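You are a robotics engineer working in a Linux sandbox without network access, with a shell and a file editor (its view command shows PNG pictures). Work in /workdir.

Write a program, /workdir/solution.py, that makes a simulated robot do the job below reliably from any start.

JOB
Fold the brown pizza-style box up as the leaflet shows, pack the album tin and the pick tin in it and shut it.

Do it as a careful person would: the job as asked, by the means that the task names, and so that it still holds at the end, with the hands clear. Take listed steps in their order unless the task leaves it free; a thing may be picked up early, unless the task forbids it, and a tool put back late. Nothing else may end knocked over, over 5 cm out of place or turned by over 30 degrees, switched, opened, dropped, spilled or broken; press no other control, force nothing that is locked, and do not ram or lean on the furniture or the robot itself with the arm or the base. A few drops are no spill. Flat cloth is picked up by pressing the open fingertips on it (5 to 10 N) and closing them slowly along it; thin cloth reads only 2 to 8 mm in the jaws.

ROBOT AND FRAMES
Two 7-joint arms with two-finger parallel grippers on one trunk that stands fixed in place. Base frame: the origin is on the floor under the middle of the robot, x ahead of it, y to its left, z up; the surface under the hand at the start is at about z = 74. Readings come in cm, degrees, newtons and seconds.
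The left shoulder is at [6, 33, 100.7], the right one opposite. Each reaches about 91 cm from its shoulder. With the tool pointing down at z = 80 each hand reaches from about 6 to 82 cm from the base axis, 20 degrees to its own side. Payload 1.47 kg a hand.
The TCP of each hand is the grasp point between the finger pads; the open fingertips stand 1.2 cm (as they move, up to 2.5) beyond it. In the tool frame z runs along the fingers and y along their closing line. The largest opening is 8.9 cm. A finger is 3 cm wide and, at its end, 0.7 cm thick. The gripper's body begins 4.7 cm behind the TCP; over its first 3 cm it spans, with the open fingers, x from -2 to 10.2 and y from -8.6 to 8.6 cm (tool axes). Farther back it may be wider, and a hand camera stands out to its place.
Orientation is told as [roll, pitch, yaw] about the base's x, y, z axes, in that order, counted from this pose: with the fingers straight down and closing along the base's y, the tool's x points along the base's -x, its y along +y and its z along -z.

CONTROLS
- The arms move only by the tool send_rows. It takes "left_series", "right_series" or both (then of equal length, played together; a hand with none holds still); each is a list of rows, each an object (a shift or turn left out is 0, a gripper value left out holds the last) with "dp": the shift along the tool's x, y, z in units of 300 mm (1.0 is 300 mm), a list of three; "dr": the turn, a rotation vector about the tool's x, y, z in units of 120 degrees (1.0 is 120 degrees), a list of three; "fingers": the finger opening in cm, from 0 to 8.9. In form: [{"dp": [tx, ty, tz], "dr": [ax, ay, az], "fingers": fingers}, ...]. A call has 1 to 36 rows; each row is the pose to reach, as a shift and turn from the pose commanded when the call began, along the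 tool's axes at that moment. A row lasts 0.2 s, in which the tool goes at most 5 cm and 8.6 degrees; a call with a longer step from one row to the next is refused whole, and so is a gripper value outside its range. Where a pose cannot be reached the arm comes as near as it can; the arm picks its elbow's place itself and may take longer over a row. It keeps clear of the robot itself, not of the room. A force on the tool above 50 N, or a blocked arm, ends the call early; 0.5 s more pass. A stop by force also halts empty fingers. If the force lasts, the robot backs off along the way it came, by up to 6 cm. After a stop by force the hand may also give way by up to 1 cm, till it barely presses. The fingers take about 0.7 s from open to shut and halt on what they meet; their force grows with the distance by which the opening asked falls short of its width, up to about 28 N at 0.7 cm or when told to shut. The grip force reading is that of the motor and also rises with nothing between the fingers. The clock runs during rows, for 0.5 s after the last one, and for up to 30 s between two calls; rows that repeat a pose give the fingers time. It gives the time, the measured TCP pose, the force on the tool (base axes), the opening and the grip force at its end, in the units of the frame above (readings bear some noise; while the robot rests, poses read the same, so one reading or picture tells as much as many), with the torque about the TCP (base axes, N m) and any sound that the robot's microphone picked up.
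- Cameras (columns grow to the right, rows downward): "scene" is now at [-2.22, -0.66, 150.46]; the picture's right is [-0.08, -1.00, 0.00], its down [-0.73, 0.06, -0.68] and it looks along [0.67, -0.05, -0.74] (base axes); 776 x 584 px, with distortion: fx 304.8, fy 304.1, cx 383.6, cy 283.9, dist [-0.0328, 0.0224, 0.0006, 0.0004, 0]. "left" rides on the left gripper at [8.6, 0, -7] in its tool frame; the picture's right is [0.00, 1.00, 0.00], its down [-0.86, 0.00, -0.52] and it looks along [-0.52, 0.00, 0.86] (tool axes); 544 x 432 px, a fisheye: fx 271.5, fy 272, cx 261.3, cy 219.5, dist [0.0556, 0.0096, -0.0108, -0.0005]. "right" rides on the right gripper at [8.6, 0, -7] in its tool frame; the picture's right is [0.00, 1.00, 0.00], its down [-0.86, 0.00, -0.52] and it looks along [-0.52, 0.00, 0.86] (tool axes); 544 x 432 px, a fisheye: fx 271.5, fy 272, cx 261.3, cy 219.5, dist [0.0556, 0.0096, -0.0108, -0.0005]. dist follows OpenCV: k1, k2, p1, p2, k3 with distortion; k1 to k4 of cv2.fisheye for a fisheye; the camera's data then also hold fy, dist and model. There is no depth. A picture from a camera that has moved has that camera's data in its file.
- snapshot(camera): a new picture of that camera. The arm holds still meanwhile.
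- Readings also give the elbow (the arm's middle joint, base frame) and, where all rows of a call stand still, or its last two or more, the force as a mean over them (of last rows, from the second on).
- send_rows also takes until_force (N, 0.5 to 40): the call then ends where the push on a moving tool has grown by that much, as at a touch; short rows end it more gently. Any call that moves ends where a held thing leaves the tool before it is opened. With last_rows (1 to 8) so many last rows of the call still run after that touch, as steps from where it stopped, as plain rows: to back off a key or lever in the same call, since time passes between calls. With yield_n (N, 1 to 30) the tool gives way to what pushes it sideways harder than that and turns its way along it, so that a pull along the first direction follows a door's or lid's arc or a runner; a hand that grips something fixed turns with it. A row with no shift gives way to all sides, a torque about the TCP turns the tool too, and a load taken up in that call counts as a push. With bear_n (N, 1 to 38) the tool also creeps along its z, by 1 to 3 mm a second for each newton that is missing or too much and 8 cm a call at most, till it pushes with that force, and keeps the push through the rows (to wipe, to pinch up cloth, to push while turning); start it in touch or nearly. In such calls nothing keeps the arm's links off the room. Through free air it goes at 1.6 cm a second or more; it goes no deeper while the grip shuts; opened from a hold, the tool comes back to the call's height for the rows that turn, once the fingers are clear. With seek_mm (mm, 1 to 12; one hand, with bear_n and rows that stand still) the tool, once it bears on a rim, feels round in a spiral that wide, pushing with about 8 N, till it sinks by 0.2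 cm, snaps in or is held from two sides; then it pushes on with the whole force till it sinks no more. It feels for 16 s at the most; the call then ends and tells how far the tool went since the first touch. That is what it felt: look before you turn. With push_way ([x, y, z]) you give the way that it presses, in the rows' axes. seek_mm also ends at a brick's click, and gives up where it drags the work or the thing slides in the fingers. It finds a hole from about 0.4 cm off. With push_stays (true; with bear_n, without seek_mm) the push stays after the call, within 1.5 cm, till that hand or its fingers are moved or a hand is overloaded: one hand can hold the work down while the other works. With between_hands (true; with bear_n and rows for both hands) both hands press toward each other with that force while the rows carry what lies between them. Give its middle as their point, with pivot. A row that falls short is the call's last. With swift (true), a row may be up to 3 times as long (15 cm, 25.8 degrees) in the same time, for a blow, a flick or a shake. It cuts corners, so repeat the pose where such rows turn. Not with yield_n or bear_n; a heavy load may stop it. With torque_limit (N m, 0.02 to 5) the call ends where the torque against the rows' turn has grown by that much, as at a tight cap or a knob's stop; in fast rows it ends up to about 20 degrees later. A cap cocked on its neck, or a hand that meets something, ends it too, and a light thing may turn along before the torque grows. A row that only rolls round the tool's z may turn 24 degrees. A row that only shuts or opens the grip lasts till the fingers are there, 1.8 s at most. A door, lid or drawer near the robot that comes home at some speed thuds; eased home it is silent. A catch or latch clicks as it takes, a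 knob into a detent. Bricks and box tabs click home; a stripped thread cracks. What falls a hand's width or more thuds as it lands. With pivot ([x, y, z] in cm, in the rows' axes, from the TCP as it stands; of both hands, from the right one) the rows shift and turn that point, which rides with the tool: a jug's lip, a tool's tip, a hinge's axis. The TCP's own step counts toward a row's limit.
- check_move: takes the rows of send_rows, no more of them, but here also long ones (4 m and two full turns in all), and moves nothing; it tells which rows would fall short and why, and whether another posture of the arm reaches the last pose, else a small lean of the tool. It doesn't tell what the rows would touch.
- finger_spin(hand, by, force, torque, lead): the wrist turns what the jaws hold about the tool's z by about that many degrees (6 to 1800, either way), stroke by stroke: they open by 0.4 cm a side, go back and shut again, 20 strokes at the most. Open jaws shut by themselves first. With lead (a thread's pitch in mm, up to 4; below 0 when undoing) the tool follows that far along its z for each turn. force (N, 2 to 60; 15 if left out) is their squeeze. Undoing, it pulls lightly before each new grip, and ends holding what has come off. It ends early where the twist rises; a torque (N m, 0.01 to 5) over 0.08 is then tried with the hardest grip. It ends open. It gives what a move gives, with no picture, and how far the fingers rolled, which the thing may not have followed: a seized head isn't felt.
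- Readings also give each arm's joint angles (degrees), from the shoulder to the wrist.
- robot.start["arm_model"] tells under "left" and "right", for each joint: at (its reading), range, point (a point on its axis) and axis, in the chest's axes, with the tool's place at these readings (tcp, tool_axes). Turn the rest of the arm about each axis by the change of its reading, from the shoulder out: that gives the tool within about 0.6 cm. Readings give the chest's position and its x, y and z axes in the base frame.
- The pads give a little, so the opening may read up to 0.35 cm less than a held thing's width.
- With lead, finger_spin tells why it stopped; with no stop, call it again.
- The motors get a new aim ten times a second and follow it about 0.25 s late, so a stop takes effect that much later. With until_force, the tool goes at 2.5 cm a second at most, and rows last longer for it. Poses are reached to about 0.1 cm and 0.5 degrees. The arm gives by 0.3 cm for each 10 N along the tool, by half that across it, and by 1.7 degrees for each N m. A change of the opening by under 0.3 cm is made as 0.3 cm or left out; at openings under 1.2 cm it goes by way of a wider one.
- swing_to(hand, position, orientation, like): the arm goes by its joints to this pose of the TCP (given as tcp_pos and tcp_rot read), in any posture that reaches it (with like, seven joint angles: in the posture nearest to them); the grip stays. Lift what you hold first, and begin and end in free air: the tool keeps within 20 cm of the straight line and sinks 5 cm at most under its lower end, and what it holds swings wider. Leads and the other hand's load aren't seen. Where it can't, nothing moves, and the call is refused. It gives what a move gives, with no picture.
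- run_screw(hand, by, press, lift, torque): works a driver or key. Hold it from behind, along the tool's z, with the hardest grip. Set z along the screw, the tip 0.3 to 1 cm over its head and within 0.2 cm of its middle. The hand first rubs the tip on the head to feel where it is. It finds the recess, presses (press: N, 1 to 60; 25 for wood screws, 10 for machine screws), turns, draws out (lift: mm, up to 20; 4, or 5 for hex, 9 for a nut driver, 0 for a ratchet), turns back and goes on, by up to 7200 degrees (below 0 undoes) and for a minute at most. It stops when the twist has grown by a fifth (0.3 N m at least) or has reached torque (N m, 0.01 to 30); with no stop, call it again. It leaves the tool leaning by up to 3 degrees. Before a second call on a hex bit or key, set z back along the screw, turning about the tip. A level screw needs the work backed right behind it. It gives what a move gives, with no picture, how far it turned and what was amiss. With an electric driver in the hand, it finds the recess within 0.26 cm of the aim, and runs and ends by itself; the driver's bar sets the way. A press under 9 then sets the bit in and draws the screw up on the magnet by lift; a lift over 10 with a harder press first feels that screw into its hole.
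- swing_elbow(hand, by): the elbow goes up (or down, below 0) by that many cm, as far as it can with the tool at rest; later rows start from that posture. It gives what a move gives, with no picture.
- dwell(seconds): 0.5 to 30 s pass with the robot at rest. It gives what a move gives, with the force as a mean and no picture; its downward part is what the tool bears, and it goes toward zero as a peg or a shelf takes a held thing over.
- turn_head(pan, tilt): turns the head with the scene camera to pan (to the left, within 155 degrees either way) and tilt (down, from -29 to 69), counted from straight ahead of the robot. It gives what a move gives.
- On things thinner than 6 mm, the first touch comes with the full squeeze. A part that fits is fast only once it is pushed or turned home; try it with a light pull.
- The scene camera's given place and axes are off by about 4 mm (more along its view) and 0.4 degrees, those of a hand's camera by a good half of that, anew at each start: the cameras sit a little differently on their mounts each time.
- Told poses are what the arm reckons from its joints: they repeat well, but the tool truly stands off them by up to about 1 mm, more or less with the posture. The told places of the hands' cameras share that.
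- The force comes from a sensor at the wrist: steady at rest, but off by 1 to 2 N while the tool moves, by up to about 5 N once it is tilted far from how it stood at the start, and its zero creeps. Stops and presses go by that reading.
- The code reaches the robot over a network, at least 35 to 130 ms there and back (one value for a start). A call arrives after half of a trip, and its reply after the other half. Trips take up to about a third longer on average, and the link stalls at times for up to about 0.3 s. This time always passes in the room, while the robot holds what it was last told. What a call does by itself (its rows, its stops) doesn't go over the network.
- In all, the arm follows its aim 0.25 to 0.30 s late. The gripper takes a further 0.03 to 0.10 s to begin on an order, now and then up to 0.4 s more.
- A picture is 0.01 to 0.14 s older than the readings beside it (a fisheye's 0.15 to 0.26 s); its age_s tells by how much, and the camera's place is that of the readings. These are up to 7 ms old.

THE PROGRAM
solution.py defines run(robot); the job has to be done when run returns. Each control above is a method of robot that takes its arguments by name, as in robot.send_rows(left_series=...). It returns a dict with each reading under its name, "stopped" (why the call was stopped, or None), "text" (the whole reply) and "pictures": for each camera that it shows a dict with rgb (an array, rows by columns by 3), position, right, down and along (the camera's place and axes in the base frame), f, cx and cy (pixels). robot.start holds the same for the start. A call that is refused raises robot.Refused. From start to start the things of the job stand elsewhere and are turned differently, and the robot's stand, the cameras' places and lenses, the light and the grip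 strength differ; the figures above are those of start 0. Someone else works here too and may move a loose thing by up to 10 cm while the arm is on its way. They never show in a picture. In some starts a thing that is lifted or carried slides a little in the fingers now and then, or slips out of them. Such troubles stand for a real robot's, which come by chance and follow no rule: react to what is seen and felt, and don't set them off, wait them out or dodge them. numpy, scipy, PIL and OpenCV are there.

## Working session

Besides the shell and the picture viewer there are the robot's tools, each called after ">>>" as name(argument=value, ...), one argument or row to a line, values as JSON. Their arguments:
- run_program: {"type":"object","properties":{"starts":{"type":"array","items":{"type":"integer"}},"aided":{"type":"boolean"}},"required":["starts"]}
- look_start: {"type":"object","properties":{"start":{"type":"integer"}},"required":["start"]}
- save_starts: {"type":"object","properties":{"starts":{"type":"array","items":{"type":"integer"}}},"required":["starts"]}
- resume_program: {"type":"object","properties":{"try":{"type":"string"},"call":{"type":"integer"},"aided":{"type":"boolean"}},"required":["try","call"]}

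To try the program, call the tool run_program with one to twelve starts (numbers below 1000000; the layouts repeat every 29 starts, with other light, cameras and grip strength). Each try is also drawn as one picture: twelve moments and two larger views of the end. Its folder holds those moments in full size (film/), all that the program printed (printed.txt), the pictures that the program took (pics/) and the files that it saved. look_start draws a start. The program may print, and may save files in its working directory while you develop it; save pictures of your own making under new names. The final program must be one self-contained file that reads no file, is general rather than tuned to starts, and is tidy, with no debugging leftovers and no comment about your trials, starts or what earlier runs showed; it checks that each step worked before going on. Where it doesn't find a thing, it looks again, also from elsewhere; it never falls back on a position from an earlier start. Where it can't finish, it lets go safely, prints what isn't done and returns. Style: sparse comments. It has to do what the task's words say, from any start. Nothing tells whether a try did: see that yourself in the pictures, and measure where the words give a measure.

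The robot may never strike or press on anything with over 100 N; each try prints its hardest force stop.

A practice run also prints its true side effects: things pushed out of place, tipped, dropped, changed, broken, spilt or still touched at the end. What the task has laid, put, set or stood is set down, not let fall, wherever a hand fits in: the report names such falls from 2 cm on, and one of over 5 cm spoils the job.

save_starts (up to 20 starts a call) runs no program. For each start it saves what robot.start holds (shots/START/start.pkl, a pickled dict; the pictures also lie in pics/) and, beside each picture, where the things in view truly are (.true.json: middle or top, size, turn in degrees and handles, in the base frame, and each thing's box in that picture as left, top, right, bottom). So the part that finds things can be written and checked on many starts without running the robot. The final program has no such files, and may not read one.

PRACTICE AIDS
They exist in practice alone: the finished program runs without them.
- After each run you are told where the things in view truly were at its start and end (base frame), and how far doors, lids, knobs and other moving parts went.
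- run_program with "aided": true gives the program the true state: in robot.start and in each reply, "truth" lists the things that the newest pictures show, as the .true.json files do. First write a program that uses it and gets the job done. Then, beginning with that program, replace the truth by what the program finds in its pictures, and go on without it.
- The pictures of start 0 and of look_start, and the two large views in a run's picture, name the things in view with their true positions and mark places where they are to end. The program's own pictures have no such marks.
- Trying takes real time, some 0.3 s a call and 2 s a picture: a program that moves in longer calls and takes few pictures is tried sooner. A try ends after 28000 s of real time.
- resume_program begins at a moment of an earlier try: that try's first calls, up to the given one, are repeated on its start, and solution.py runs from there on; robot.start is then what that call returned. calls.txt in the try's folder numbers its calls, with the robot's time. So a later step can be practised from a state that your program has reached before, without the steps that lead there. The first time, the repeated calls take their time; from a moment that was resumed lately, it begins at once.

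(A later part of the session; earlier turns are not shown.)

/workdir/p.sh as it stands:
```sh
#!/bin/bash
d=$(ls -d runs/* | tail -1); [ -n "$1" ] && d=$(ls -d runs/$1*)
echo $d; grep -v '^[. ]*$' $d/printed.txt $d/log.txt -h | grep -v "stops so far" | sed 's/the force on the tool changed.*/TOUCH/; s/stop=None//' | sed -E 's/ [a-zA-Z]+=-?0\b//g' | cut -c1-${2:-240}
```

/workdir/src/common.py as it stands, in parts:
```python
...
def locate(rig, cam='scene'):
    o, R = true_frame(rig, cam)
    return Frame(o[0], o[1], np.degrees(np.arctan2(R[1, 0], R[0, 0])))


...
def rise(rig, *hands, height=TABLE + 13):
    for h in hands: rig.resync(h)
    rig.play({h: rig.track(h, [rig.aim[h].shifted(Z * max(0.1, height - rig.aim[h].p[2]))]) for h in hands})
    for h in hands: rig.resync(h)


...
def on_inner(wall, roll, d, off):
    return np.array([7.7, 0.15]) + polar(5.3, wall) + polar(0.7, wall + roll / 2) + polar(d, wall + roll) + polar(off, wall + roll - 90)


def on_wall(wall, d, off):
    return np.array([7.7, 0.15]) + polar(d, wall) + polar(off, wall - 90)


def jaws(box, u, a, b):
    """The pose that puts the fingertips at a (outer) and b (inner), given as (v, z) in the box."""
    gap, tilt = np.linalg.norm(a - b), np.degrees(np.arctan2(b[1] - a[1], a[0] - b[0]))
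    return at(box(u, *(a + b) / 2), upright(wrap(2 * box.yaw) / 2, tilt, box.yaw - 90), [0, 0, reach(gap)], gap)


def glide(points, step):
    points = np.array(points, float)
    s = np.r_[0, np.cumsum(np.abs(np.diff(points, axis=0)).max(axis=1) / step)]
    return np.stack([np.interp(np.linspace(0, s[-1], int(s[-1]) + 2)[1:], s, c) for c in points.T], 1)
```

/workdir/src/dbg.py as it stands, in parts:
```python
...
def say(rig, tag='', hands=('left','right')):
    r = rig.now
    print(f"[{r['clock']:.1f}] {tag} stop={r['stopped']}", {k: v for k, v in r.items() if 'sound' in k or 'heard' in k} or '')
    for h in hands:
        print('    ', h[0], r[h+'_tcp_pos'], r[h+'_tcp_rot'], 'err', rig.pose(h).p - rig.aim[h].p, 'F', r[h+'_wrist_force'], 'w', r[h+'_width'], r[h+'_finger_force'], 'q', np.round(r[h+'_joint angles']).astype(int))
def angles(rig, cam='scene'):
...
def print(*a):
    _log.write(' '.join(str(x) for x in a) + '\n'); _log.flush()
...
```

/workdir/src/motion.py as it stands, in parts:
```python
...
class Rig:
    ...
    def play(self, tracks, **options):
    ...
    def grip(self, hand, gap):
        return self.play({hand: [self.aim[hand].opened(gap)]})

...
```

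>>> resume_program(
  try="022_start0",
  call=126,
  aided=true,
)

```text
start 0: the program ran to its end; ended at 252 s after 34 calls; force stops 0; side effects: mailer is still touched; mailer inner is still touched; picture: runs/023_start0/film.png
truly, at the start (base frame, cm): brown pizza-style box middle [61.2, -7.5, 74.1], turned -179.0 degrees; album tin middle [82.6, 0.3, 74.9], turned -102.0 degrees; brown pizza-style box inside top [61.2, -7.6, 74.3], turned -179.0 degrees; pick tin middle [81.2, -20.4, 74.8], turned 120.0 degrees; brown pizza-style box right lid wing middle [50.7, -28.1, 74.1], turned to 0.0 degrees (shut 90.0, open 0.0); brown pizza-style box right back ear middle [49.5, -17.9, 74.1], turned to 0.0 degrees (shut 90.0, open 0.0); brown pizza-style box right front ear middle [49.2, 2.6, 74.1], turned to -0.0 degrees (shut 90.0, open 0.0); brown pizza-style box lid middle [61.4, -27.6, 74.1], turned to 0.0 degrees (shut 90.0, open 0.0); brown pizza-style box inner wall middle [61.0, 8.8, 74.1], turned to -0.0 degrees (shut 90.0, open 0.0); brown pizza-style box wall top middle [61.0, 5.8, 74.1], turned to -0.0 degrees (shut 90.0, open 0.0); brown pizza-style box lid flap middle [61.5, -36.9, 74.1], turned to 0.0 degrees (shut 90.0, open 0.0); brown pizza-style box front wall middle [61.0, 2.9, 74.1], turned to -0.0 degrees (shut 90.0, open 0.0); brown pizza-style box back wall middle [61.3, -17.8, 74.1], turned to -0.0 degrees (shut 90.0, open 0.0); brown pizza-style box right side middle [49.3, -7.6, 74.1], turned to -0.0 degrees (shut 90.0, open 0.0); brown pizza-style box left lid wing middle [72.1, -27.8, 74.1], turned to 0.0 degrees (shut 90.0, open 0.0); brown pizza-style box left front ear middle [72.8, 2.9, 74.1], turned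 to -0.0 degrees (shut 90.0, open 0.0)
truly, at the end (base frame, cm): brown pizza-style box middle [46.2, -11.3, 74.1], turned -3.0 degrees; album tin middle [82.6, 0.3, 74.9], turned -102.0 degrees; brown pizza-style box inside top [46.2, -11.1, 74.3], turned -3.0 degrees; pick tin middle [81.2, -20.4, 74.8], turned 120.0 degrees; brown pizza-style box wall top middle [45.8, -18.5, 79.5], turned to 87.0 degrees (shut 90.0, open 0.0); brown pizza-style box inner wall middle [45.9, -15.5, 79.3], turned to 6.2 degrees (shut 90.0, open 0.0); brown pizza-style box front wall middle [45.7, -18.9, 76.8], turned to 91.0 degrees (shut 90.0, open 0.0); brown pizza-style box right back ear middle [52.8, -4.2, 76.8], turned to 88.0 degrees (shut 90.0, open 0.0); brown pizza-style box back wall middle [46.8, -0.9, 74.1], turned to 0.1 degrees (shut 90.0, open 0.0); brown pizza-style box left front ear middle [39.5, -17.4, 76.8], turned to 106.4 degrees (shut 90.0, open 0.0); brown pizza-style box right front ear middle [52.2, -17.8, 76.8], turned to 112.7 degrees (shut 90.0, open 0.0); brown pizza-style box left back ear middle [40.4, -3.2, 76.8], turned to 81.8 degrees (shut 90.0, open 0.0); brown pizza-style box right side middle [55.3, -11.8, 76.8], turned to 90.2 degrees (shut 90.0, open 0.0); brown pizza-style box left side middle [37.0, -10.7, 76.8], turned to 89.8 degrees (shut 90.0, open 0.0); brown pizza-style box lid middle [47.3, 8.8, 74.2], turned to -0.1 degrees (shut 90.0, open 0.0); brown pizza-style box right lid wing middle [58.1, 8.5, 74.2], turned to 0.3 degrees (shut 90.0, open 0.0)
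truly, parts that move: brown pizza-style box right lid wing turns from 90 (shut) to 0 (open) degrees: 0 at the start, 0 to 0.3 on the way, 0.3 at the end; brown pizza-style box right back ear turns from 90 (shut) to 0 (open) degrees: 0 at the start, 0 to 88.1 on the way, 88 at the end; brown pizza-style box right front ear turns from 90 (shut) to 0 (open) degrees: -0 at the start, -0 to 112.9 on the way, 112.7 at the end; brown pizza-style box lid turns from 90 (shut) to 0 (open) degrees: 0 at the start, -0.1 to 0.1 on the way, -0.1 at the end; brown pizza-style box inner wall turns from 90 (shut) to 0 (open) degrees: -0 at the start, -0 to 13.5 on the way, 6.2 at the end; brown pizza-style box wall top turns from 90 (shut) to 0 (open) degrees: -0 at the start, -0 to 109.4 on the way, 87 at the end; brown pizza-style box lid flap turns from 90 (shut) to 0 (open) degrees: 0 at the start, 0 to 0 on the way, 0 at the end; brown pizza-style box front wall turns from 90 (shut) to 0 (open) degrees: -0 at the start, -0 to 91 on the way, 91 at the end
```

```bash
cd /workdir; ./p.sh | head -100
```

```text
runs/023_start0
   TRUTH BOX [46.1, -11.2, 74.1] -3.0 t0 IW=1 WT=59 lbe=82 lfe=83 ls=79 rbe=88 rfe=89 rs=75
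[221.7] under  
     r [36.67, -25.1, 73.1] [-0.1, -40.2, 80.3] err [-0.09  0.03 -0.03] F [0.0, -0.7, -0.4] w 0.0 22.7 q [ -5  12   0 155  80  40  20]
30 [ 0.1 -2.9 -0.1] 
   TRUTH BOX [46.2, -11.3, 74.4] -3.0 t2 BW=2 FW=28 IW=1 WT=59 lbe=82 lfe=83 ls=79 rbe=88 rfe=89 rs=75
60 [ 0.1 -4.3 -2.8] 
   TRUTH BOX [46.2, -11.3, 74.4] -3.0 t2 BW=2 FW=52 IW=1 WT=59 lbe=82 lfe=83 ls=79 rbe=88 rfe=89 rs=75
80 [-0.9 -4.2 -2.6] 
   TRUTH BOX [46.2, -11.2, 74.3] -3.0 t2 BW=2 FW=76 IW=1 WT=59 lbe=82 lfe=86 ls=78 rbe=88 rfe=89 rs=75
90 [-1.3 -4.9 -2.3] 
   TRUTH BOX [46.1, -11.2, 74.3] -3.0 t1 BW=1 FW=86 IW=1 WT=56 lbe=82 lfe=96 ls=78 rbe=88 rfe=98 rs=75
[227.1] top  
     r [36.84, -21.4, 79.0] [0.0, -39.8, 80.2] err [-0.11 -0.11 -0.08] F [-1.3, -4.9, -2.3] w 0.0 22.3 q [  0  -3   4 159  75  40  37]
   TRUTH BOX [46.2, -11.2, 74.1] -3.0 t0 FW=46 IW=1 WT=55 lbe=82 lfe=83 ls=78 rbe=88 rfe=90 rs=75
   TRUTH BOX [46.2, -11.2, 74.1] -3.0 t0 FW=46 IW=1 WT=55 lbe=82 lfe=83 ls=78 rbe=88 rfe=90 rs=75
[242.0] roll [10.8   1.8   5.75  9.01]  
     r [45.58, -20.49, 80.13] [-54.9, -0.2, 176.8] err [-0.06 -0.    0.01] F [0.4, -1.0, 0.1] w 8.77 0.1 q [ -2  17  -4 138  71  61 -60]
   TRUTH BOX [46.2, -11.3, 74.1] -3.0 t0 FW=46 IW=2 WT=61 lbe=82 lfe=83 ls=78 rbe=88 rfe=90 rs=75
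[243.6] roll [ 9.53  3.71  4.48 10.92]  
     r [45.69, -19.23, 81.97] [-54.8, -0.2, 176.7] err [-0.03 -0.02 -0.06] F [-0.5, -2.0, -1.2] w 8.81 0.7 q [ -1  13  -3 139  71  60 -57]
   TRUTH BOX [46.2, -11.3, 74.1] -3.0 t0 FW=64 IW=1 WT=61 lbe=82 lfe=83 ls=78 rbe=88 rfe=90 rs=75
[245.0] roll [ 8.    4.34  2.95 11.55]  
     r [45.78, -17.79, 82.63] [-54.6, -0.2, 176.7] err [-0.03 -0.1  -0.04] F [0.4, -3.8, -2.3] w 8.84 2.9 q [  0  12  -2 139  72  59 -55]
   TRUTH BOX [46.2, -11.3, 74.1] -3.0 t0 FW=85 IW=1 WT=56 lbe=82 lfe=95 ls=77 rbe=88 rfe=97 rs=75
[247.0] roll [8.   4.34 4.67 9.09]  
     r [45.68, -19.3, 81.97] [-55.1, 0.1, 176.5] err [-0.04 -0.05  0.04] F [0.0, -3.4, 1.3] w 5.81 1.0 q [ -1  13  -3 139  72  61 -58]
   TRUTH BOX [46.2, -11.3, 74.1] -3.0 t0 FW=87 IW=1 WT=53 lbe=82 lfe=96 ls=78 rbe=88 rfe=98 rs=75
[248.7] roll [7.85 3.95 4.06 7.36]  
     r [45.69, -18.69, 81.37] [-42.3, -0.1, 176.6] err [-0.06 -0.04  0.04] F [0.6, -2.9, 1.6] w 5.0 0.1 q [  4   9  -1 140  65  48 -46]
   TRUTH BOX [46.2, -11.3, 74.1] -3.0 t0 FW=90 IW=2 WT=62 lbe=82 lfe=103 ls=80 rbe=88 rfe=106 rs=78
[250.6] roll [7.85 3.55 3.71 6.09]  
     r [45.75, -18.14, 80.92] [-31.7, -0.1, 176.7] err [-0.03  0.03  0.14] F [0.4, -1.4, 4.2] w 4.76 1.5 q [  9   7   1 141  56  38 -34]
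   TRUTH BOX [46.2, -11.3, 74.1] -3.0 t0 FW=91 IW=6 WT=74 lbe=82 lfe=107 ls=85 rbe=88 rfe=113 rs=84
[252.4] roll [7.85 3.15 3.79 4.8 ] stop=stopped in row 4 (right hand): the held thing left the tool; the commanded pose is now the measured one 
     r [45.77, -17.91, 80.59] [-22.5, 0.1, 176.9] err [0. 0. 0.] F [0.6, -2.0, 2.8] w 4.49 0.3 q [ 14   6   1 142  43  32 -19]
   TRUTH BOX [46.2, -11.3, 74.1] -3.0 t0 FW=91 IW=6 WT=87 lbe=82 lfe=106 ls=90 rbe=88 rfe=113 rs=90
```

```bash
cd /workdir; cat >> src/common.py <<'E'


def follow(rig, hand, path):
    while path:
        stop = rig.play({hand: path[:36]})
        if stop and "left the tool" not in stop:
            return stop
        print('follow', stop) if stop else 0
        path = path[max(1, int(stop.split("row ")[1].split()[0]) - 1) if stop else 36:]
E
cat > e4.py <<'E'

def run(robot):
    rig = Rig(robot)
    box = locate(rig, 'left')
    steps = [np.r_[on_wall(90, da, 0.15), on_inner(90, roll, db, 0.15)] for roll, da, db in [(100, 3.2, 3.5), (110, 3, 3.5), (135, 2.8, 3.5), (160, 2.3, 3.5), (170, 2.1, 3.5), (180, 1.9, 3.4)]]
    for a, b in zip(steps, steps[1:]):
        if follow(rig, 'right', [jaws(box, 0, p[:2], p[2:]) for p in glide([a, b], 0.4)]): return
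        say(rig, f'roll {b}', ['right']); angles(rig, 'left')
    rig.grip('right', 0); say(rig, 'squeezed', ['right']); angles(rig, 'left')
    rig.grip('right', 3); angles(rig, 'left')
    rise(rig, 'right', 'left'); angles(rig, 'right')
E
cat src/motion.py src/dbg.py src/common.py e4.py > solution.py; tail -1 runs/023_start0/calls.txt
```

```text
160 252.4 s snapshot
```

>>> resume_program(
  try="023_start0",
  call=159,
  aided=true,
)

```text
start 0: the program ran to its end; ended at 264 s after 18 calls; force stops 0; side effects: none; picture: runs/024_start0/film.png
truly, at the start (base frame, cm): brown pizza-style box middle [61.2, -7.5, 74.1], turned -179.0 degrees; album tin middle [82.6, 0.3, 74.9], turned -102.0 degrees; brown pizza-style box inside top [61.2, -7.6, 74.3], turned -179.0 degrees; pick tin middle [81.2, -20.4, 74.8], turned 120.0 degrees; brown pizza-style box right lid wing middle [50.7, -28.1, 74.1], turned to 0.0 degrees (shut 90.0, open 0.0); brown pizza-style box right back ear middle [49.5, -17.9, 74.1], turned to 0.0 degrees (shut 90.0, open 0.0); brown pizza-style box right front ear middle [49.2, 2.6, 74.1], turned to -0.0 degrees (shut 90.0, open 0.0); brown pizza-style box lid middle [61.4, -27.6, 74.1], turned to 0.0 degrees (shut 90.0, open 0.0); brown pizza-style box inner wall middle [61.0, 8.8, 74.1], turned to -0.0 degrees (shut 90.0, open 0.0); brown pizza-style box wall top middle [61.0, 5.8, 74.1], turned to -0.0 degrees (shut 90.0, open 0.0); brown pizza-style box lid flap middle [61.5, -36.9, 74.1], turned to 0.0 degrees (shut 90.0, open 0.0); brown pizza-style box front wall middle [61.0, 2.9, 74.1], turned to -0.0 degrees (shut 90.0, open 0.0); brown pizza-style box back wall middle [61.3, -17.8, 74.1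], turned to -0.0 degrees (shut 90.0, open 0.0); brown pizza-style box right side middle [49.3, -7.6, 74.1], turned to -0.0 degrees (shut 90.0, open 0.0); brown pizza-style box left lid wing middle [72.1, -27.8, 74.1], turned to 0.0 degrees (shut 90.0, open 0.0); brown pizza-style box left front ear middle [72.8, 2.9, 74.1], turned to -0.0 degrees (shut 90.0, open 0.0)
truly, at the end (base frame, cm): brown pizza-style box middle [46.3, -12.6, 74.1], turned -3.0 degrees; brown pizza-style box inside top [46.3, -12.4, 74.3], turned -3.0 degrees; pick tin middle [81.2, -20.4, 74.8], turned 120.0 degrees; brown pizza-style box inner wall middle [45.9, -21.0, 80.4], turned to 33.6 degrees (shut 90.0, open 0.0); brown pizza-style box wall top middle [45.8, -23.3, 78.7], turned to 61.5 degrees (shut 90.0, open 0.0); brown pizza-style box front wall middle [45.8, -21.9, 76.3], turned to 52.0 degrees (shut 90.0, open 0.0); brown pizza-style box right back ear middle [53.3, -5.5, 77.3], turned to 87.7 degrees (shut 90.0, open 0.0); brown pizza-style box left front ear middle [39.2, -19.9, 77.3], turned to 83.8 degrees (shut 90.0, open 0.0); brown pizza-style box right front ear middle [52.6, -20.3, 77.3], turned to 87.9 degrees (shut 90.0, open 0.0); brown pizza-style box left back ear middle [39.9, -4.5, 77.3], turned to 81.5 degrees (shut 90.0, open 0.0); brown pizza-style box back wall middle [46.8, -2.3, 74.2], turned to 0.2 degrees (shut 90.0, open 0.0); brown pizza-style box right side middle [55.9, -13.0, 76.8], turned to 80.2 degrees (shut 90.0, open 0.0); brown pizza-style box left side middle [36.7, -12.1, 76.8], turned to 79.6 degrees (shut 90.0, open 0.0); brown pizza-style box lid middle [47.2, 7.5, 74.2], turned to -0.2 degrees (shut 90.0, open 0.0); brown pizza-style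 box right lid wing middle [58.0, 7.4, 74.2], turned to 0.3 degrees (shut 90.0, open 0.0); brown pizza-style box left lid wing middle [36.5, 8.4, 74.2], turned to 0.3 degrees (shut 90.0, open 0.0)
truly, parts that move: brown pizza-style box right lid wing turns from 90 (shut) to 0 (open) degrees: 0 at the start, 0 to 0.3 on the way, 0.3 at the end; brown pizza-style box right back ear turns from 90 (shut) to 0 (open) degrees: 0 at the start, 0 to 88 on the way, 87.7 at the end; brown pizza-style box right front ear turns from 90 (shut) to 0 (open) degrees: -0 at the start, -0 to 112.9 on the way, 87.9 at the end; brown pizza-style box lid turns from 90 (shut) to 0 (open) degrees: 0 at the start, -0.2 to 0 on the way, -0.2 at the end; brown pizza-style box inner wall turns from 90 (shut) to 0 (open) degrees: -0 at the start, -0 to 65.1 on the way, 33.6 at the end; brown pizza-style box wall top turns from 90 (shut) to 0 (open) degrees: -0 at the start, -0 to 97.9 on the way, 61.5 at the end; brown pizza-style box lid flap turns from 90 (shut) to 0 (open) degrees: 0 at the start, 0 to 0 on the way, 0 at the end; brown pizza-style box front wall turns from 90 (shut) to 0 (open) degrees: -0 at the start, -0 to 91 on the way, 52 at the end
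```

```bash
cd /workdir; ./p.sh | head -100
```

```text
runs/024_start0
   TRUTH BOX [46.2, -11.3, 74.1] -3.0 t0 FW=91 IW=6 WT=87 lbe=82 lfe=106 ls=90 rbe=88 rfe=113 rs=90
[254.0] roll [7.85 3.15 3.79 4.8 ]  
     r [45.8, -17.85, 80.39] [-22.5, 0.2, 176.9] err [0.   0.14 0.24] F [-3.4, -1.3, 9.1] w 4.45 3.9 q [ 13   7   1 141  43  32 -20]
   TRUTH BOX [46.2, -11.3, 74.1] -3.0 t0 FW=91 IW=10 WT=86 lbe=82 lfe=106 ls=90 rbe=88 rfe=113 rs=91
follow stopped in row 4 (right hand): the held thing left the tool; the commanded pose is now the measured one
[256.5] roll [7.85 2.95 4.47 3.35]  
     r [45.85, -17.77, 79.56] [-6.6, -0.1, 176.6] err [ 0.04 -0.03 -0.03] F [1.4, -2.2, -0.6] w 3.37 2.3 q [ 22   8  -2 140  13  30  12]
   TRUTH BOX [46.2, -11.3, 74.1] -3.0 t0 FW=89 IW=40 WT=91 lbe=82 lfe=90 ls=89 rbe=88 rfe=90 rs=89
[258.0] roll [7.85 2.45 5.67 2.33]  
     r [45.87, -17.97, 79.32] [2.7, 0.1, 176.4] err [ 0.07 -0.05  0.41] F [-3.0, -4.3, 8.2] w 2.31 4.8 q [ 27  10  -5 137  -3  34  28]
   TRUTH BOX [46.2, -11.3, 74.1] -3.0 t0 FW=90 IW=55 WT=98 lbe=82 lfe=90 ls=90 rbe=88 rfe=90 rs=90
[259.5] roll [7.85 2.25 6.25 2.09]  
     r [45.87, -18.02, 79.26] [4.5, 0.3, 176.5] err [0.08 0.06 0.57] F [-2.3, -3.3, 10.0] w 2.18 17.6 q [ 28  11  -6 136  -5  35  30]
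   TRUTH BOX [46.2, -11.3, 74.1] -3.0 t0 FW=90 IW=61 WT=97 lbe=82 lfe=90 ls=90 rbe=88 rfe=90 rs=90
[260.6] roll [7.85 2.05 6.85 2.05]  
     r [45.89, -18.31, 79.25] [-0.4, 0.1, 176.8] err [0.13 0.33 0.68] F [-2.7, 2.3, 11.8] w 1.87 20.9 q [ 25  10  -4 138   2  32  22]
   TRUTH BOX [46.2, -11.3, 74.1] -3.0 t0 FW=89 IW=65 WT=95 lbe=82 lfe=90 ls=90 rbe=88 rfe=90 rs=90
[261.4] squeezed  
     r [45.9, -18.31, 79.25] [-0.4, 0.1, 176.8] err [0.14 0.33 0.68] F [-2.8, 2.2, 12.2] w 1.87 19.9 q [ 24  10  -4 138   2  32  22]
   TRUTH BOX [46.2, -11.3, 74.1] -3.0 t0 FW=89 IW=65 WT=95 lbe=82 lfe=90 ls=90 rbe=88 rfe=90 rs=90
   TRUTH BOX [46.2, -11.3, 74.1] -3.0 t0 FW=88 IW=52 WT=95 lbe=82 lfe=90 ls=90 rbe=88 rfe=90 rs=90
   TRUTH BOX [46.3, -12.6, 74.1] -3.0 t0 FW=52 IW=34 WT=62 lbe=82 lfe=84 ls=80 rbe=88 rfe=88 rs=80
```

```bash
cd /workdir; ls; ls runs | tail -5; cat src/motion.py
```

```text
all_scene.png
e1.py
e2.py
e3.py
e4.py
e5.py
k1.py
kin.py
mont.py
p.sh
pics
runs
shots
solution.py
src
start0
tools.py
v.png
v1.png
v2.png
v3.png
020_start0
021_start0
022_start0
023_start0
024_start0
import numpy as np
import cv2
from scipy.spatial.transform import Rotation

DOWN = np.diag([-1.0, 1.0, -1.0])
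X, Y, Z = np.eye(3)


def unit(v):
    v = np.asarray(v, float)
    return v / np.linalg.norm(v)


def turn(axis, degrees):
    return Rotation.from_rotvec(unit(axis) * degrees, degrees=True).as_matrix()


def from_rpy(rpy):
    return Rotation.from_euler("xyz", rpy, degrees=True).as_matrix() @ DOWN


def to_rpy(R):
    return Rotation.from_matrix(R @ DOWN).as_euler("xyz", degrees=True)


def rotvec(R):
    return Rotation.from_matrix(R).as_rotvec(degrees=True)


class Pose:
    def __init__(self, p, R, gap=None):
        self.p, self.R, self.gap = np.array(p, float), np.array(R, float), gap

    def shifted(self, d):
        return Pose(self.p + d, self.R, self.gap)

    def opened(self, gap):
        return Pose(self.p, self.R, gap)


def between(a, b, step, angle=8.0):
    w = rotvec(a.R.T @ b.R)
    n = int(max(np.linalg.norm(b.p - a.p) / step, np.linalg.norm(w) / angle) * 0.999) + 1
    gap = a.gap if b.gap is None else b.gap
    return [Pose(a.p + (b.p - a.p) * k / n, a.R @ Rotation.from_rotvec(w * k / n, degrees=True).as_matrix(), gap)
            for k in range(1, n + 1)]


def tool(z, x):
    z = unit(z)
    x = unit(np.array(x, float) - z * np.dot(x, z))
    return np.column_stack([x, np.cross(z, x), z])


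def at(point, R, local, gap=None):
    return Pose(np.array(point) - R @ np.array(local, float), R, gap)


class Arm:
    def __init__(self, model, chest):
        self.zero, self.limits = np.array(model["at"]), np.array(model["range"])
        self.points, self.axes = np.array(model["point"]) + chest, [unit(a) for a in model["axis"]]
        self.tcp, self.R = np.array(model["tcp"]) + chest, np.array(model["tool_axes"]).T

    def forward(self, q):
        R, t, points, axes = np.eye(3), np.zeros(3), [], []
        for point, axis, angle in zip(self.points, self.axes, np.radians(q - self.zero)):
            points.append(R @ point + t)
            axes.append(R @ axis)
            Q = cv2.Rodrigues(axis * angle)[0]
            t, R = t + R @ (point - Q @ point), R @ Q
        return R @ self.tcp + t, R @ self.R, np.array(points), np.array(axes)

    def joints(self, pose):
        """Joint angles for a pose with the elbow up."""
        q = np.array([0.0, 20, 0, 100, 0, 60, 0])
        for i in range(40):
            p, R, points, axes = self.forward(q)
            error = np.r_[pose.p - p, 20 * np.radians(rotvec(pose.R @ R.T))]
            J = np.vstack([np.cross(axes, p - points).T, 20 * axes.T, 10 * np.eye(7)[2]])
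            d = J.T @ np.linalg.solve(J @ J.T + np.eye(7), np.r_[error, -10 * np.radians(q[2])])
            q += np.degrees(d) * min(1, 0.4 / max(np.abs(d).max(), 1e-9))
        q[6] = (q[6] + 180) % 360 - 180
        return np.clip(q, *self.limits.T)


class Rig:
    def __init__(self, robot):
        self.robot = robot
        self.now = robot.start
        self.aim = {h: self.pose(h) for h in ("left", "right")}
        self.arms = {h: Arm(ARM_MODEL[h] if "arm_model" not in robot.start else robot.start["arm_model"][h], np.array([0, 0, 100.7])) for h in self.aim}

    def pose(self, hand):
        return Pose(self.now[hand + "_tcp_pos"], from_rpy(self.now[hand + "_tcp_rot"]), self.now[hand + "_width"])

    def force(self, hand):
        return np.array(self.now[hand + "_wrist_force"])

    def rows(self, hand, poses):
        a = self.aim[hand]
        rows = []
        for q in poses:
            row = {"dp": (a.R.T @ (q.p - a.p) / 30).tolist(), "dr": (rotvec(a.R.T @ q.R) / 120).tolist()}
            if q.gap is not None and q.gap != a.gap:
                row["fingers"] = float(np.clip(q.gap, 0, 8.9))
            elif rows and "fingers" in rows[-1]:
                row["fingers"] = float(np.clip(a.gap, 0, 8.9)) if q.gap is not None else rows[-1]["fingers"]
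            rows.append(row)
        return rows

    def play(self, tracks, **options):
        n = max(len(t) for t in tracks.values())
        tracks = {h: t + t[-1:] * (n - len(t)) for h, t in tracks.items()}
        for i in range(0, n, 36):
            part = {h: t[i:i + 36] for h, t in tracks.items()}
            self.now = self.robot.send_rows(**{h + "_series": self.rows(h, t) for h, t in part.items()}, **options)
            for h, t in part.items():
                gap = self.aim[h].gap if t[-1].gap is None else t[-1].gap
                self.aim[h] = (self.pose(h) if self.now["stopped"] else t[-1]).opened(gap)
            if self.now["stopped"]:
                return self.now["stopped"]
            extra = [l for l in self.now["text"].split("\n")[21:] if not l.startswith(("head pan", "truth", "chest"))]
            if extra:
                print("   NOTE", str(extra)[:400])

    def track(self, hand, poses, step=4.0, angle=8.0):
        out = [self.aim[hand]]
        for q in poses:
            out += between(out[-1], q, step, angle)
        return out[1:]

    def move(self, hand, *poses, step=4.0, angle=8.0, **options):
        return self.play({hand: self.track(hand, poses, step, angle)}, **options)

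    def grip(self, hand, gap):
        return self.play({hand: [self.aim[hand].opened(gap)]})

    def swing(self, hand, q):
        like = self.arms[hand].joints(q).tolist()
        self.now = self.robot.swing_to(hand=hand, position=q.p.tolist(), orientation=to_rpy(q.R).tolist(), like=like)
        self.aim[hand] = Pose(q.p, q.R, self.aim[hand].gap)

    def resync(self, hand):
        self.aim[hand] = self.pose(hand).opened(self.aim[hand].gap)

    def picture(self, camera):
        self.shot = self.robot.snapshot(camera=camera)
        return self.shot["pictures"][camera]
```

```bash
cd /workdir; cat src/dbg.py | cut -c1-220; cat src/common.py; echo ------; cat e3.py; echo ------; cat e4.py; cat p.sh
```

```text
np.set_printoptions(precision=2, suppress=True, linewidth=200)
SHOW = ()
def say(rig, tag='', hands=('left','right')):
    r = rig.now
    print(f"[{r['clock']:.1f}] {tag} stop={r['stopped']}", {k: v for k, v in r.items() if 'sound' in k or 'heard' in k} or '')
    for h in hands:
        print('    ', h[0], r[h+'_tcp_pos'], r[h+'_tcp_rot'], 'err', rig.pose(h).p - rig.aim[h].p, 'F', r[h+'_wrist_force'], 'w', r[h+'_width'], r[h+'_finger_force'], 'q', np.round(r[h+'_joint angles']).astype(int))
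def angles(rig, cam='scene'):
    rig.picture(cam)
    T = rig.shot.get('truth') or []
    if isinstance(T, dict): T = T['things']
    out = []
    for t in T:
        n = t['name'].replace('brown pizza-style box', '').strip()
        n = {'front wall': 'FW', 'wall top': 'WT', 'inner wall': 'IW', 'back wall': 'BW', 'lid': 'LID', 'lid flap': 'FLAP'}.get(n, n if 'tin' in n else ''.join(w[0] for w in n.split()))
        if 'now' in t: out.append(f"{n}={t['now']:.0f}")
        elif n in ('',) + SHOW: out.append(f"{n or 'BOX'} {t['centre']} {t['yaw']} t{t['tilt']}")
    print('   TRUTH', ' '.join(sorted(out)))
    return T
ARM_MODEL = {'left': {'at': [40.83, -7.61, -11.68, 115.58, -1.67, 71.77, -150.18], 'range': [[-175.0, 175.0], [-116.0, 118.0], [-175.0, 175.0], [-3.0, 181.0], [-175.0, 175.0], [-95.0, 178.0], [-175.0, 175.0]], 'point': [
_log = open('log.txt', 'w')
def print(*a):
    _log.write(' '.join(str(x) for x in a) + '\n'); _log.flush()
def true_frame(rig, cam='scene'):
    T = {t['name'].replace('brown pizza-style box', '').strip(): t for t in angles(rig, cam)}
    c = np.array(T['']['centre']); yaw = T['']['yaw'] + 180
    for n, t in T.items():
        if n in ('back wall', 'lid', 'front wall', 'inner wall', 'lid flap'):
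            a = np.array(t['axis']) * (1 if n in ('front wall', 'inner wall') else -1); yaw = np.degrees(np.arctan2(a[1], a[0])); break
    return np.array([c[0], c[1], 74.0]), turn(Z, yaw)

TABLE = 74.0
TIP = np.array([0, 0, 2.45])
CORNER = np.array([1.47, 0, 2.45])


def flat(heading):
    return turn(Z, heading) @ X


def upright(heading, lean=0.0, towards=0.0):
    """Fingers down, camera towards heading; then the fingers are swung by lean to point along towards."""
    return turn(flat(towards - 90), lean) @ tool(-Z, flat(heading))


class Frame:
    def __init__(self, x, y, yaw):
        self.o, self.yaw, self.R = np.array([x, y, TABLE]), yaw, turn(Z, yaw)
        self.u, self.v = self.R[:, 0], self.R[:, 1]

    def __call__(self, u, v, z=0.0):
        return self.o + self.R @ [u, v, z]

    def towards(self, other, k, spin):
        return Frame(*(self.o + (other.o - self.o) * k)[:2], self.yaw + spin * k)

    def carried(self, pose, other):
        Q = other.R @ self.R.T
        return Pose(other.o + Q @ (pose.p - self.o), Q @ pose.R, pose.gap)


def wrap(a):
    return (a + 180) % 360 - 180


def locate(rig, cam='scene'):
    o, R = true_frame(rig, cam)
    return Frame(o[0], o[1], np.degrees(np.arctan2(R[1, 0], R[0, 0])))


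def travel(rig, goals, height=TABLE + 13):
    tracks = {}
    for h, q in goals.items():
        a = rig.aim[h]
        tracks[h] = rig.track(h, [a.shifted(Z * max(0, height - a.p[2])), q.shifted(Z * max(0, height - q.p[2])), q], step=4.8, angle=8.4)
    rig.play(tracks)
    for h, q in goals.items():
        if np.linalg.norm(rig.pose(h).p - q.p) > 0.2:
            say(rig, 'SHORT', [h]); rig.resync(h); rig.move(h, q)


def hold(rig, hand, point, R, force=15):
    travel(rig, {hand: at(point + Z * 0.6, R, TIP, 0.0).shifted(Z * 1.47 * abs(R[2, 0]))})
    rig.play({hand: [rig.aim[hand]] * 5}, bear_n=force, push_stays=True, push_way=(R.T @ -Z).tolist()); say(rig, 'hold', [hand]); rig.resync(hand)


def rise(rig, *hands, height=TABLE + 13):
    for h in hands: rig.resync(h)
    rig.play({h: rig.track(h, [rig.aim[h].shifted(Z * max(0.1, height - rig.aim[h].p[2]))]) for h in hands})
    for h in hands: rig.resync(h)


def drag(rig, box, goal):
    spin = wrap(goal.yaw - box.yaw)
    spots = sorted([box(0, 3, 0.6), box(0, -21, 0.6)], key=lambda p: -p[1])
    tilt = wrap(2 * box.yaw) / 2
    travel(rig, {h: at(p, upright(tilt), [0, 0, 1.22], 8.9) for h, p in zip(('left', 'right'), spots)})
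    rig.play({h: [rig.aim[h]] * 4 for h in rig.aim}, bear_n=10); say(rig, 'down')
    for h in rig.aim: rig.resync(h)
    n = int(max(np.linalg.norm(goal(0, v) - box(0, v)) for v in (3, -21)) / 1.0) + 1
    rig.play({h: [box.carried(rig.aim[h], box.towards(goal, k / n, spin)) for k in range(1, n + 1)] for h in rig.aim}, bear_n=10); say(rig, 'dragged')
    rise(rig, 'left', 'right')


def arc(crease, out, R, r, t, off=0.15):
    t = np.radians(t)
    return at(crease + Z * 0.15 + out * (r * np.cos(t) + off * np.sin(t)) + Z * (r * np.sin(t) - off * np.cos(t)), R, CORNER * [np.sign(R[2, 0]), 1, 1], 0.0)


def fold_up(rig, hand, crease, out, R, r, tops, wait=4, cam=None, clear=4):
    a = arc(crease, out, R, r, 0)
    travel(rig, {hand: a.shifted(out * clear + Z * 3)})
    rig.move(hand, a.shifted(out * clear - Z * 1.8), a.shifted(-Z * 1.8), step=2); say(rig, 'under', [hand])
    last = -20
    for t in tops:
        rig.play({hand: [arc(crease, out, R, r, x) for x in np.arange(last + 10, t, 10)] + [arc(crease, out, R, r, t)] * 2}); print(t, rig.force(hand), rig.now['stopped'] or ''); angles(rig, cam or hand); last = t
        if np.linalg.norm(rig.force(hand)) > 9: break
    rig.robot.dwell(seconds=wait); say(rig, 'top', [hand])
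    rig.play({hand: [arc(crease, out, R, r, x) for x in np.arange(t, t * 0.4, -10)]})
    rig.move(hand, rig.aim[hand].shifted(out * 4 + Z * 4)); angles(rig, cam or hand)


def carry(rig, hand, box, goal, side, spin, lift=0.5):
    heading = wrap(box.yaw + 90)
    if np.sign(heading) == np.sign(spin): heading = wrap(heading + 180)
    R = upright(heading)
    travel(rig, {hand: at(box(side * 9.5, -4, 2.2), R, TIP, 4.0)})
    rig.move(hand, at(box(side * 9.2, -4, 2.2), R, TIP, 4.0)); rig.grip(hand, 0); say(rig, 'pinched', [hand])
    start = rig.aim[hand].shifted(Z * lift)
    n = int(abs(spin) / 6) + 3
    path = []
    for k in range(n + 1):
        f = box.towards(goal, k / n, spin)
        path.append(box.carried(start, f).shifted(X * 2.5 * np.sin(np.pi * k / n)))
    rig.play({hand: path + [path[-1].shifted(-Z * lift)] * 2}); say(rig, 'carried', [hand])
    rig.grip(hand, 3.5)
    rise(rig, hand)


def fold_ear(rig, hand, box, su, sv, tops, r=4.3, off=1.5):
    s = np.radians(83)
    up, inn = su * box.u * np.cos(s) + Z * np.sin(s), -su * box.u * np.sin(s) + Z * np.cos(s)
    flip = np.sign(-su * box.u[0])
    def ear(t):
        t = np.radians(t)
        d = sv * box.v * np.cos(t) + inn * np.sin(t); n = sv * box.v * np.sin(t) - inn * np.cos(t)
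        p = box(su * 9.2, sv * 7.3, 0.15) + up * 2.4 + r * d + off * n
        return at([p[0], p[1], TABLE + 1.3], tool(-Z, flip * d), TIP, 0.0)
    travel(rig, {hand: ear(-20)})
    last = -20
    for t in tops:
        rig.play({hand: [ear(x) for x in np.arange(last + 8, t, 8)] + [ear(t)] * 2})
        if len(tops) > 1: print('ear', t, rig.force(hand), rig.now['stopped'] or ''); angles(rig, hand)
        last = t
        if np.linalg.norm(rig.force(hand)) > 8: break
    rig.robot.dwell(seconds=3); say(rig, 'ear top', [hand])
    rig.play({hand: [ear(x) for x in np.arange(last - 8, 85, -8)]})
    rise(rig, hand); angles(rig, hand)


def polar(r, degrees):
    return r * np.array([np.cos(np.radians(degrees)), np.sin(np.radians(degrees))])


def reach(gap):
    return np.interp(gap, [0, 1.2, 2, 3.5, 5, 7, 8.9], [2.43, 2.54, 2.53, 2.45, 2.28, 1.85, 1.22])


def on_inner(wall, roll, d, off):
    return np.array([7.7, 0.15]) + polar(5.3, wall) + polar(0.7, wall + roll / 2) + polar(d, wall + roll) + polar(off, wall + roll - 90)


def on_wall(wall, d, off):
    return np.array([7.7, 0.15]) + polar(d, wall) + polar(off, wall - 90)


def jaws(box, u, a, b):
    """The pose that puts the fingertips at a (outer) and b (inner), given as (v, z) in the box."""
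    gap, tilt = np.linalg.norm(a - b), np.degrees(np.arctan2(b[1] - a[1], a[0] - b[0]))
    return at(box(u, *(a + b) / 2), upright(wrap(2 * box.yaw) / 2, tilt, box.yaw - 90), [0, 0, reach(gap)], gap)


def glide(points, step):
    points = np.array(points, float)
    s = np.r_[0, np.cumsum(np.abs(np.diff(points, axis=0)).max(axis=1) / step)]
    return np.stack([np.interp(np.linspace(0, s[-1], int(s[-1]) + 2)[1:], s, c) for c in points.T], 1)


def follow(rig, hand, path):
    while path:
        stop = rig.play({hand: path[:36]})
        if stop and "left the tool" not in stop:
            return stop
        print('follow', stop) if stop else 0
        path = path[max(1, int(stop.split("row ")[1].split()[0]) - 1) if stop else 36:]
------

def run(robot):
    rig = Rig(robot)
    edge = 39.5
    rig.swing('left', Pose([50, 20, 98], upright(0)))
    rig.swing('right', Pose([50, -35, 98], upright(0)))
    box = locate(rig)
    drag(rig, box, Frame(edge + 8.5, -2, 0))
    box = locate(rig, 'right')
    travel(rig, {'left': Pose([36, 5, 88], upright(0, 40, 0))})
    hold(rig, 'right', box(2, -5.5, 0.3), upright(0, 25, 90))
    fold_up(rig, 'left', box(-9.2, 0), -box.u, upright(0, 40, 0), 4.2, (140, 145))
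    rise(rig, 'right')
    box = locate(rig, 'left')
    travel(rig, {'right': Pose([50, -45, 95], upright(0))})
    carry(rig, 'left', box, Frame(edge + 9.5, -11, 180), -1, -180)
    box = locate(rig, 'left')
    travel(rig, {'left': Pose([36, 0, 88], upright(0, 40, 0))})
    hold(rig, 'right', box(-1, 3, 0.3), upright(0, 25, 90))
    fold_up(rig, 'left', box(9.2, -4), box.u, upright(0, 40, 0), 4.2, (140, 145))
    rise(rig, 'right')
    box = locate(rig, 'left')
    travel(rig, {'right': Pose([48, -32, 90], upright(0))})
    hold(rig, 'left', box(0, -4.5, 0.3), upright(0, 25, -90))
    fold_ear(rig, 'right', box, 1, 1, (30, 60, 90, 120, 135, 150, 165, 180))
    fold_ear(rig, 'right', box, -1, 1, (160,))
    travel(rig, {'right': Pose([48, -32, 90], upright(0))})
    rise(rig, 'left')
    box = locate(rig, 'right')
    travel(rig, {'left': Pose([48, 8, 90], upright(0))})
    hold(rig, 'right', box(0, 3, 0.3), upright(0, 25, 90))
    fold_ear(rig, 'left', box, 1, -1, (160,))
    fold_ear(rig, 'left', box, -1, -1, (160,))
    travel(rig, {'left': Pose([48, 8, 90], upright(0))})
    rise(rig, 'right')
    box = locate(rig, 'right')
------

def run(robot):
    rig = Rig(robot)
    box = locate(rig, 'left')
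    steps = [np.r_[on_wall(90, da, 0.15), on_inner(90, roll, db, 0.15)] for roll, da, db in [(100, 3.2, 3.5), (110, 3, 3.5), (135, 2.8, 3.5), (160, 2.3, 3.5), (170, 2.1, 3.5), (180, 1.9, 3.4)]]
    for a, b in zip(steps, steps[1:]):
        if follow(rig, 'right', [jaws(box, 0, p[:2], p[2:]) for p in glide([a, b], 0.4)]): return
        say(rig, f'roll {b}', ['right']); angles(rig, 'left')
    rig.grip('right', 0); say(rig, 'squeezed', ['right']); angles(rig, 'left')
    rig.grip('right', 3); angles(rig, 'left')
    rise(rig, 'right', 'left'); angles(rig, 'right')
#!/bin/bash
d=$(ls -d runs/* | tail -1); [ -n "$1" ] && d=$(ls -d runs/$1*)
echo $d; grep -v '^[. ]*$' $d/printed.txt $d/log.txt -h | grep -v "stops so far" | sed 's/the force on the tool changed.*/TOUCH/; s/stop=None//' | sed -E 's/ [a-zA-Z]+=-?0\b//g' | cut -c1-${2:-240}
```

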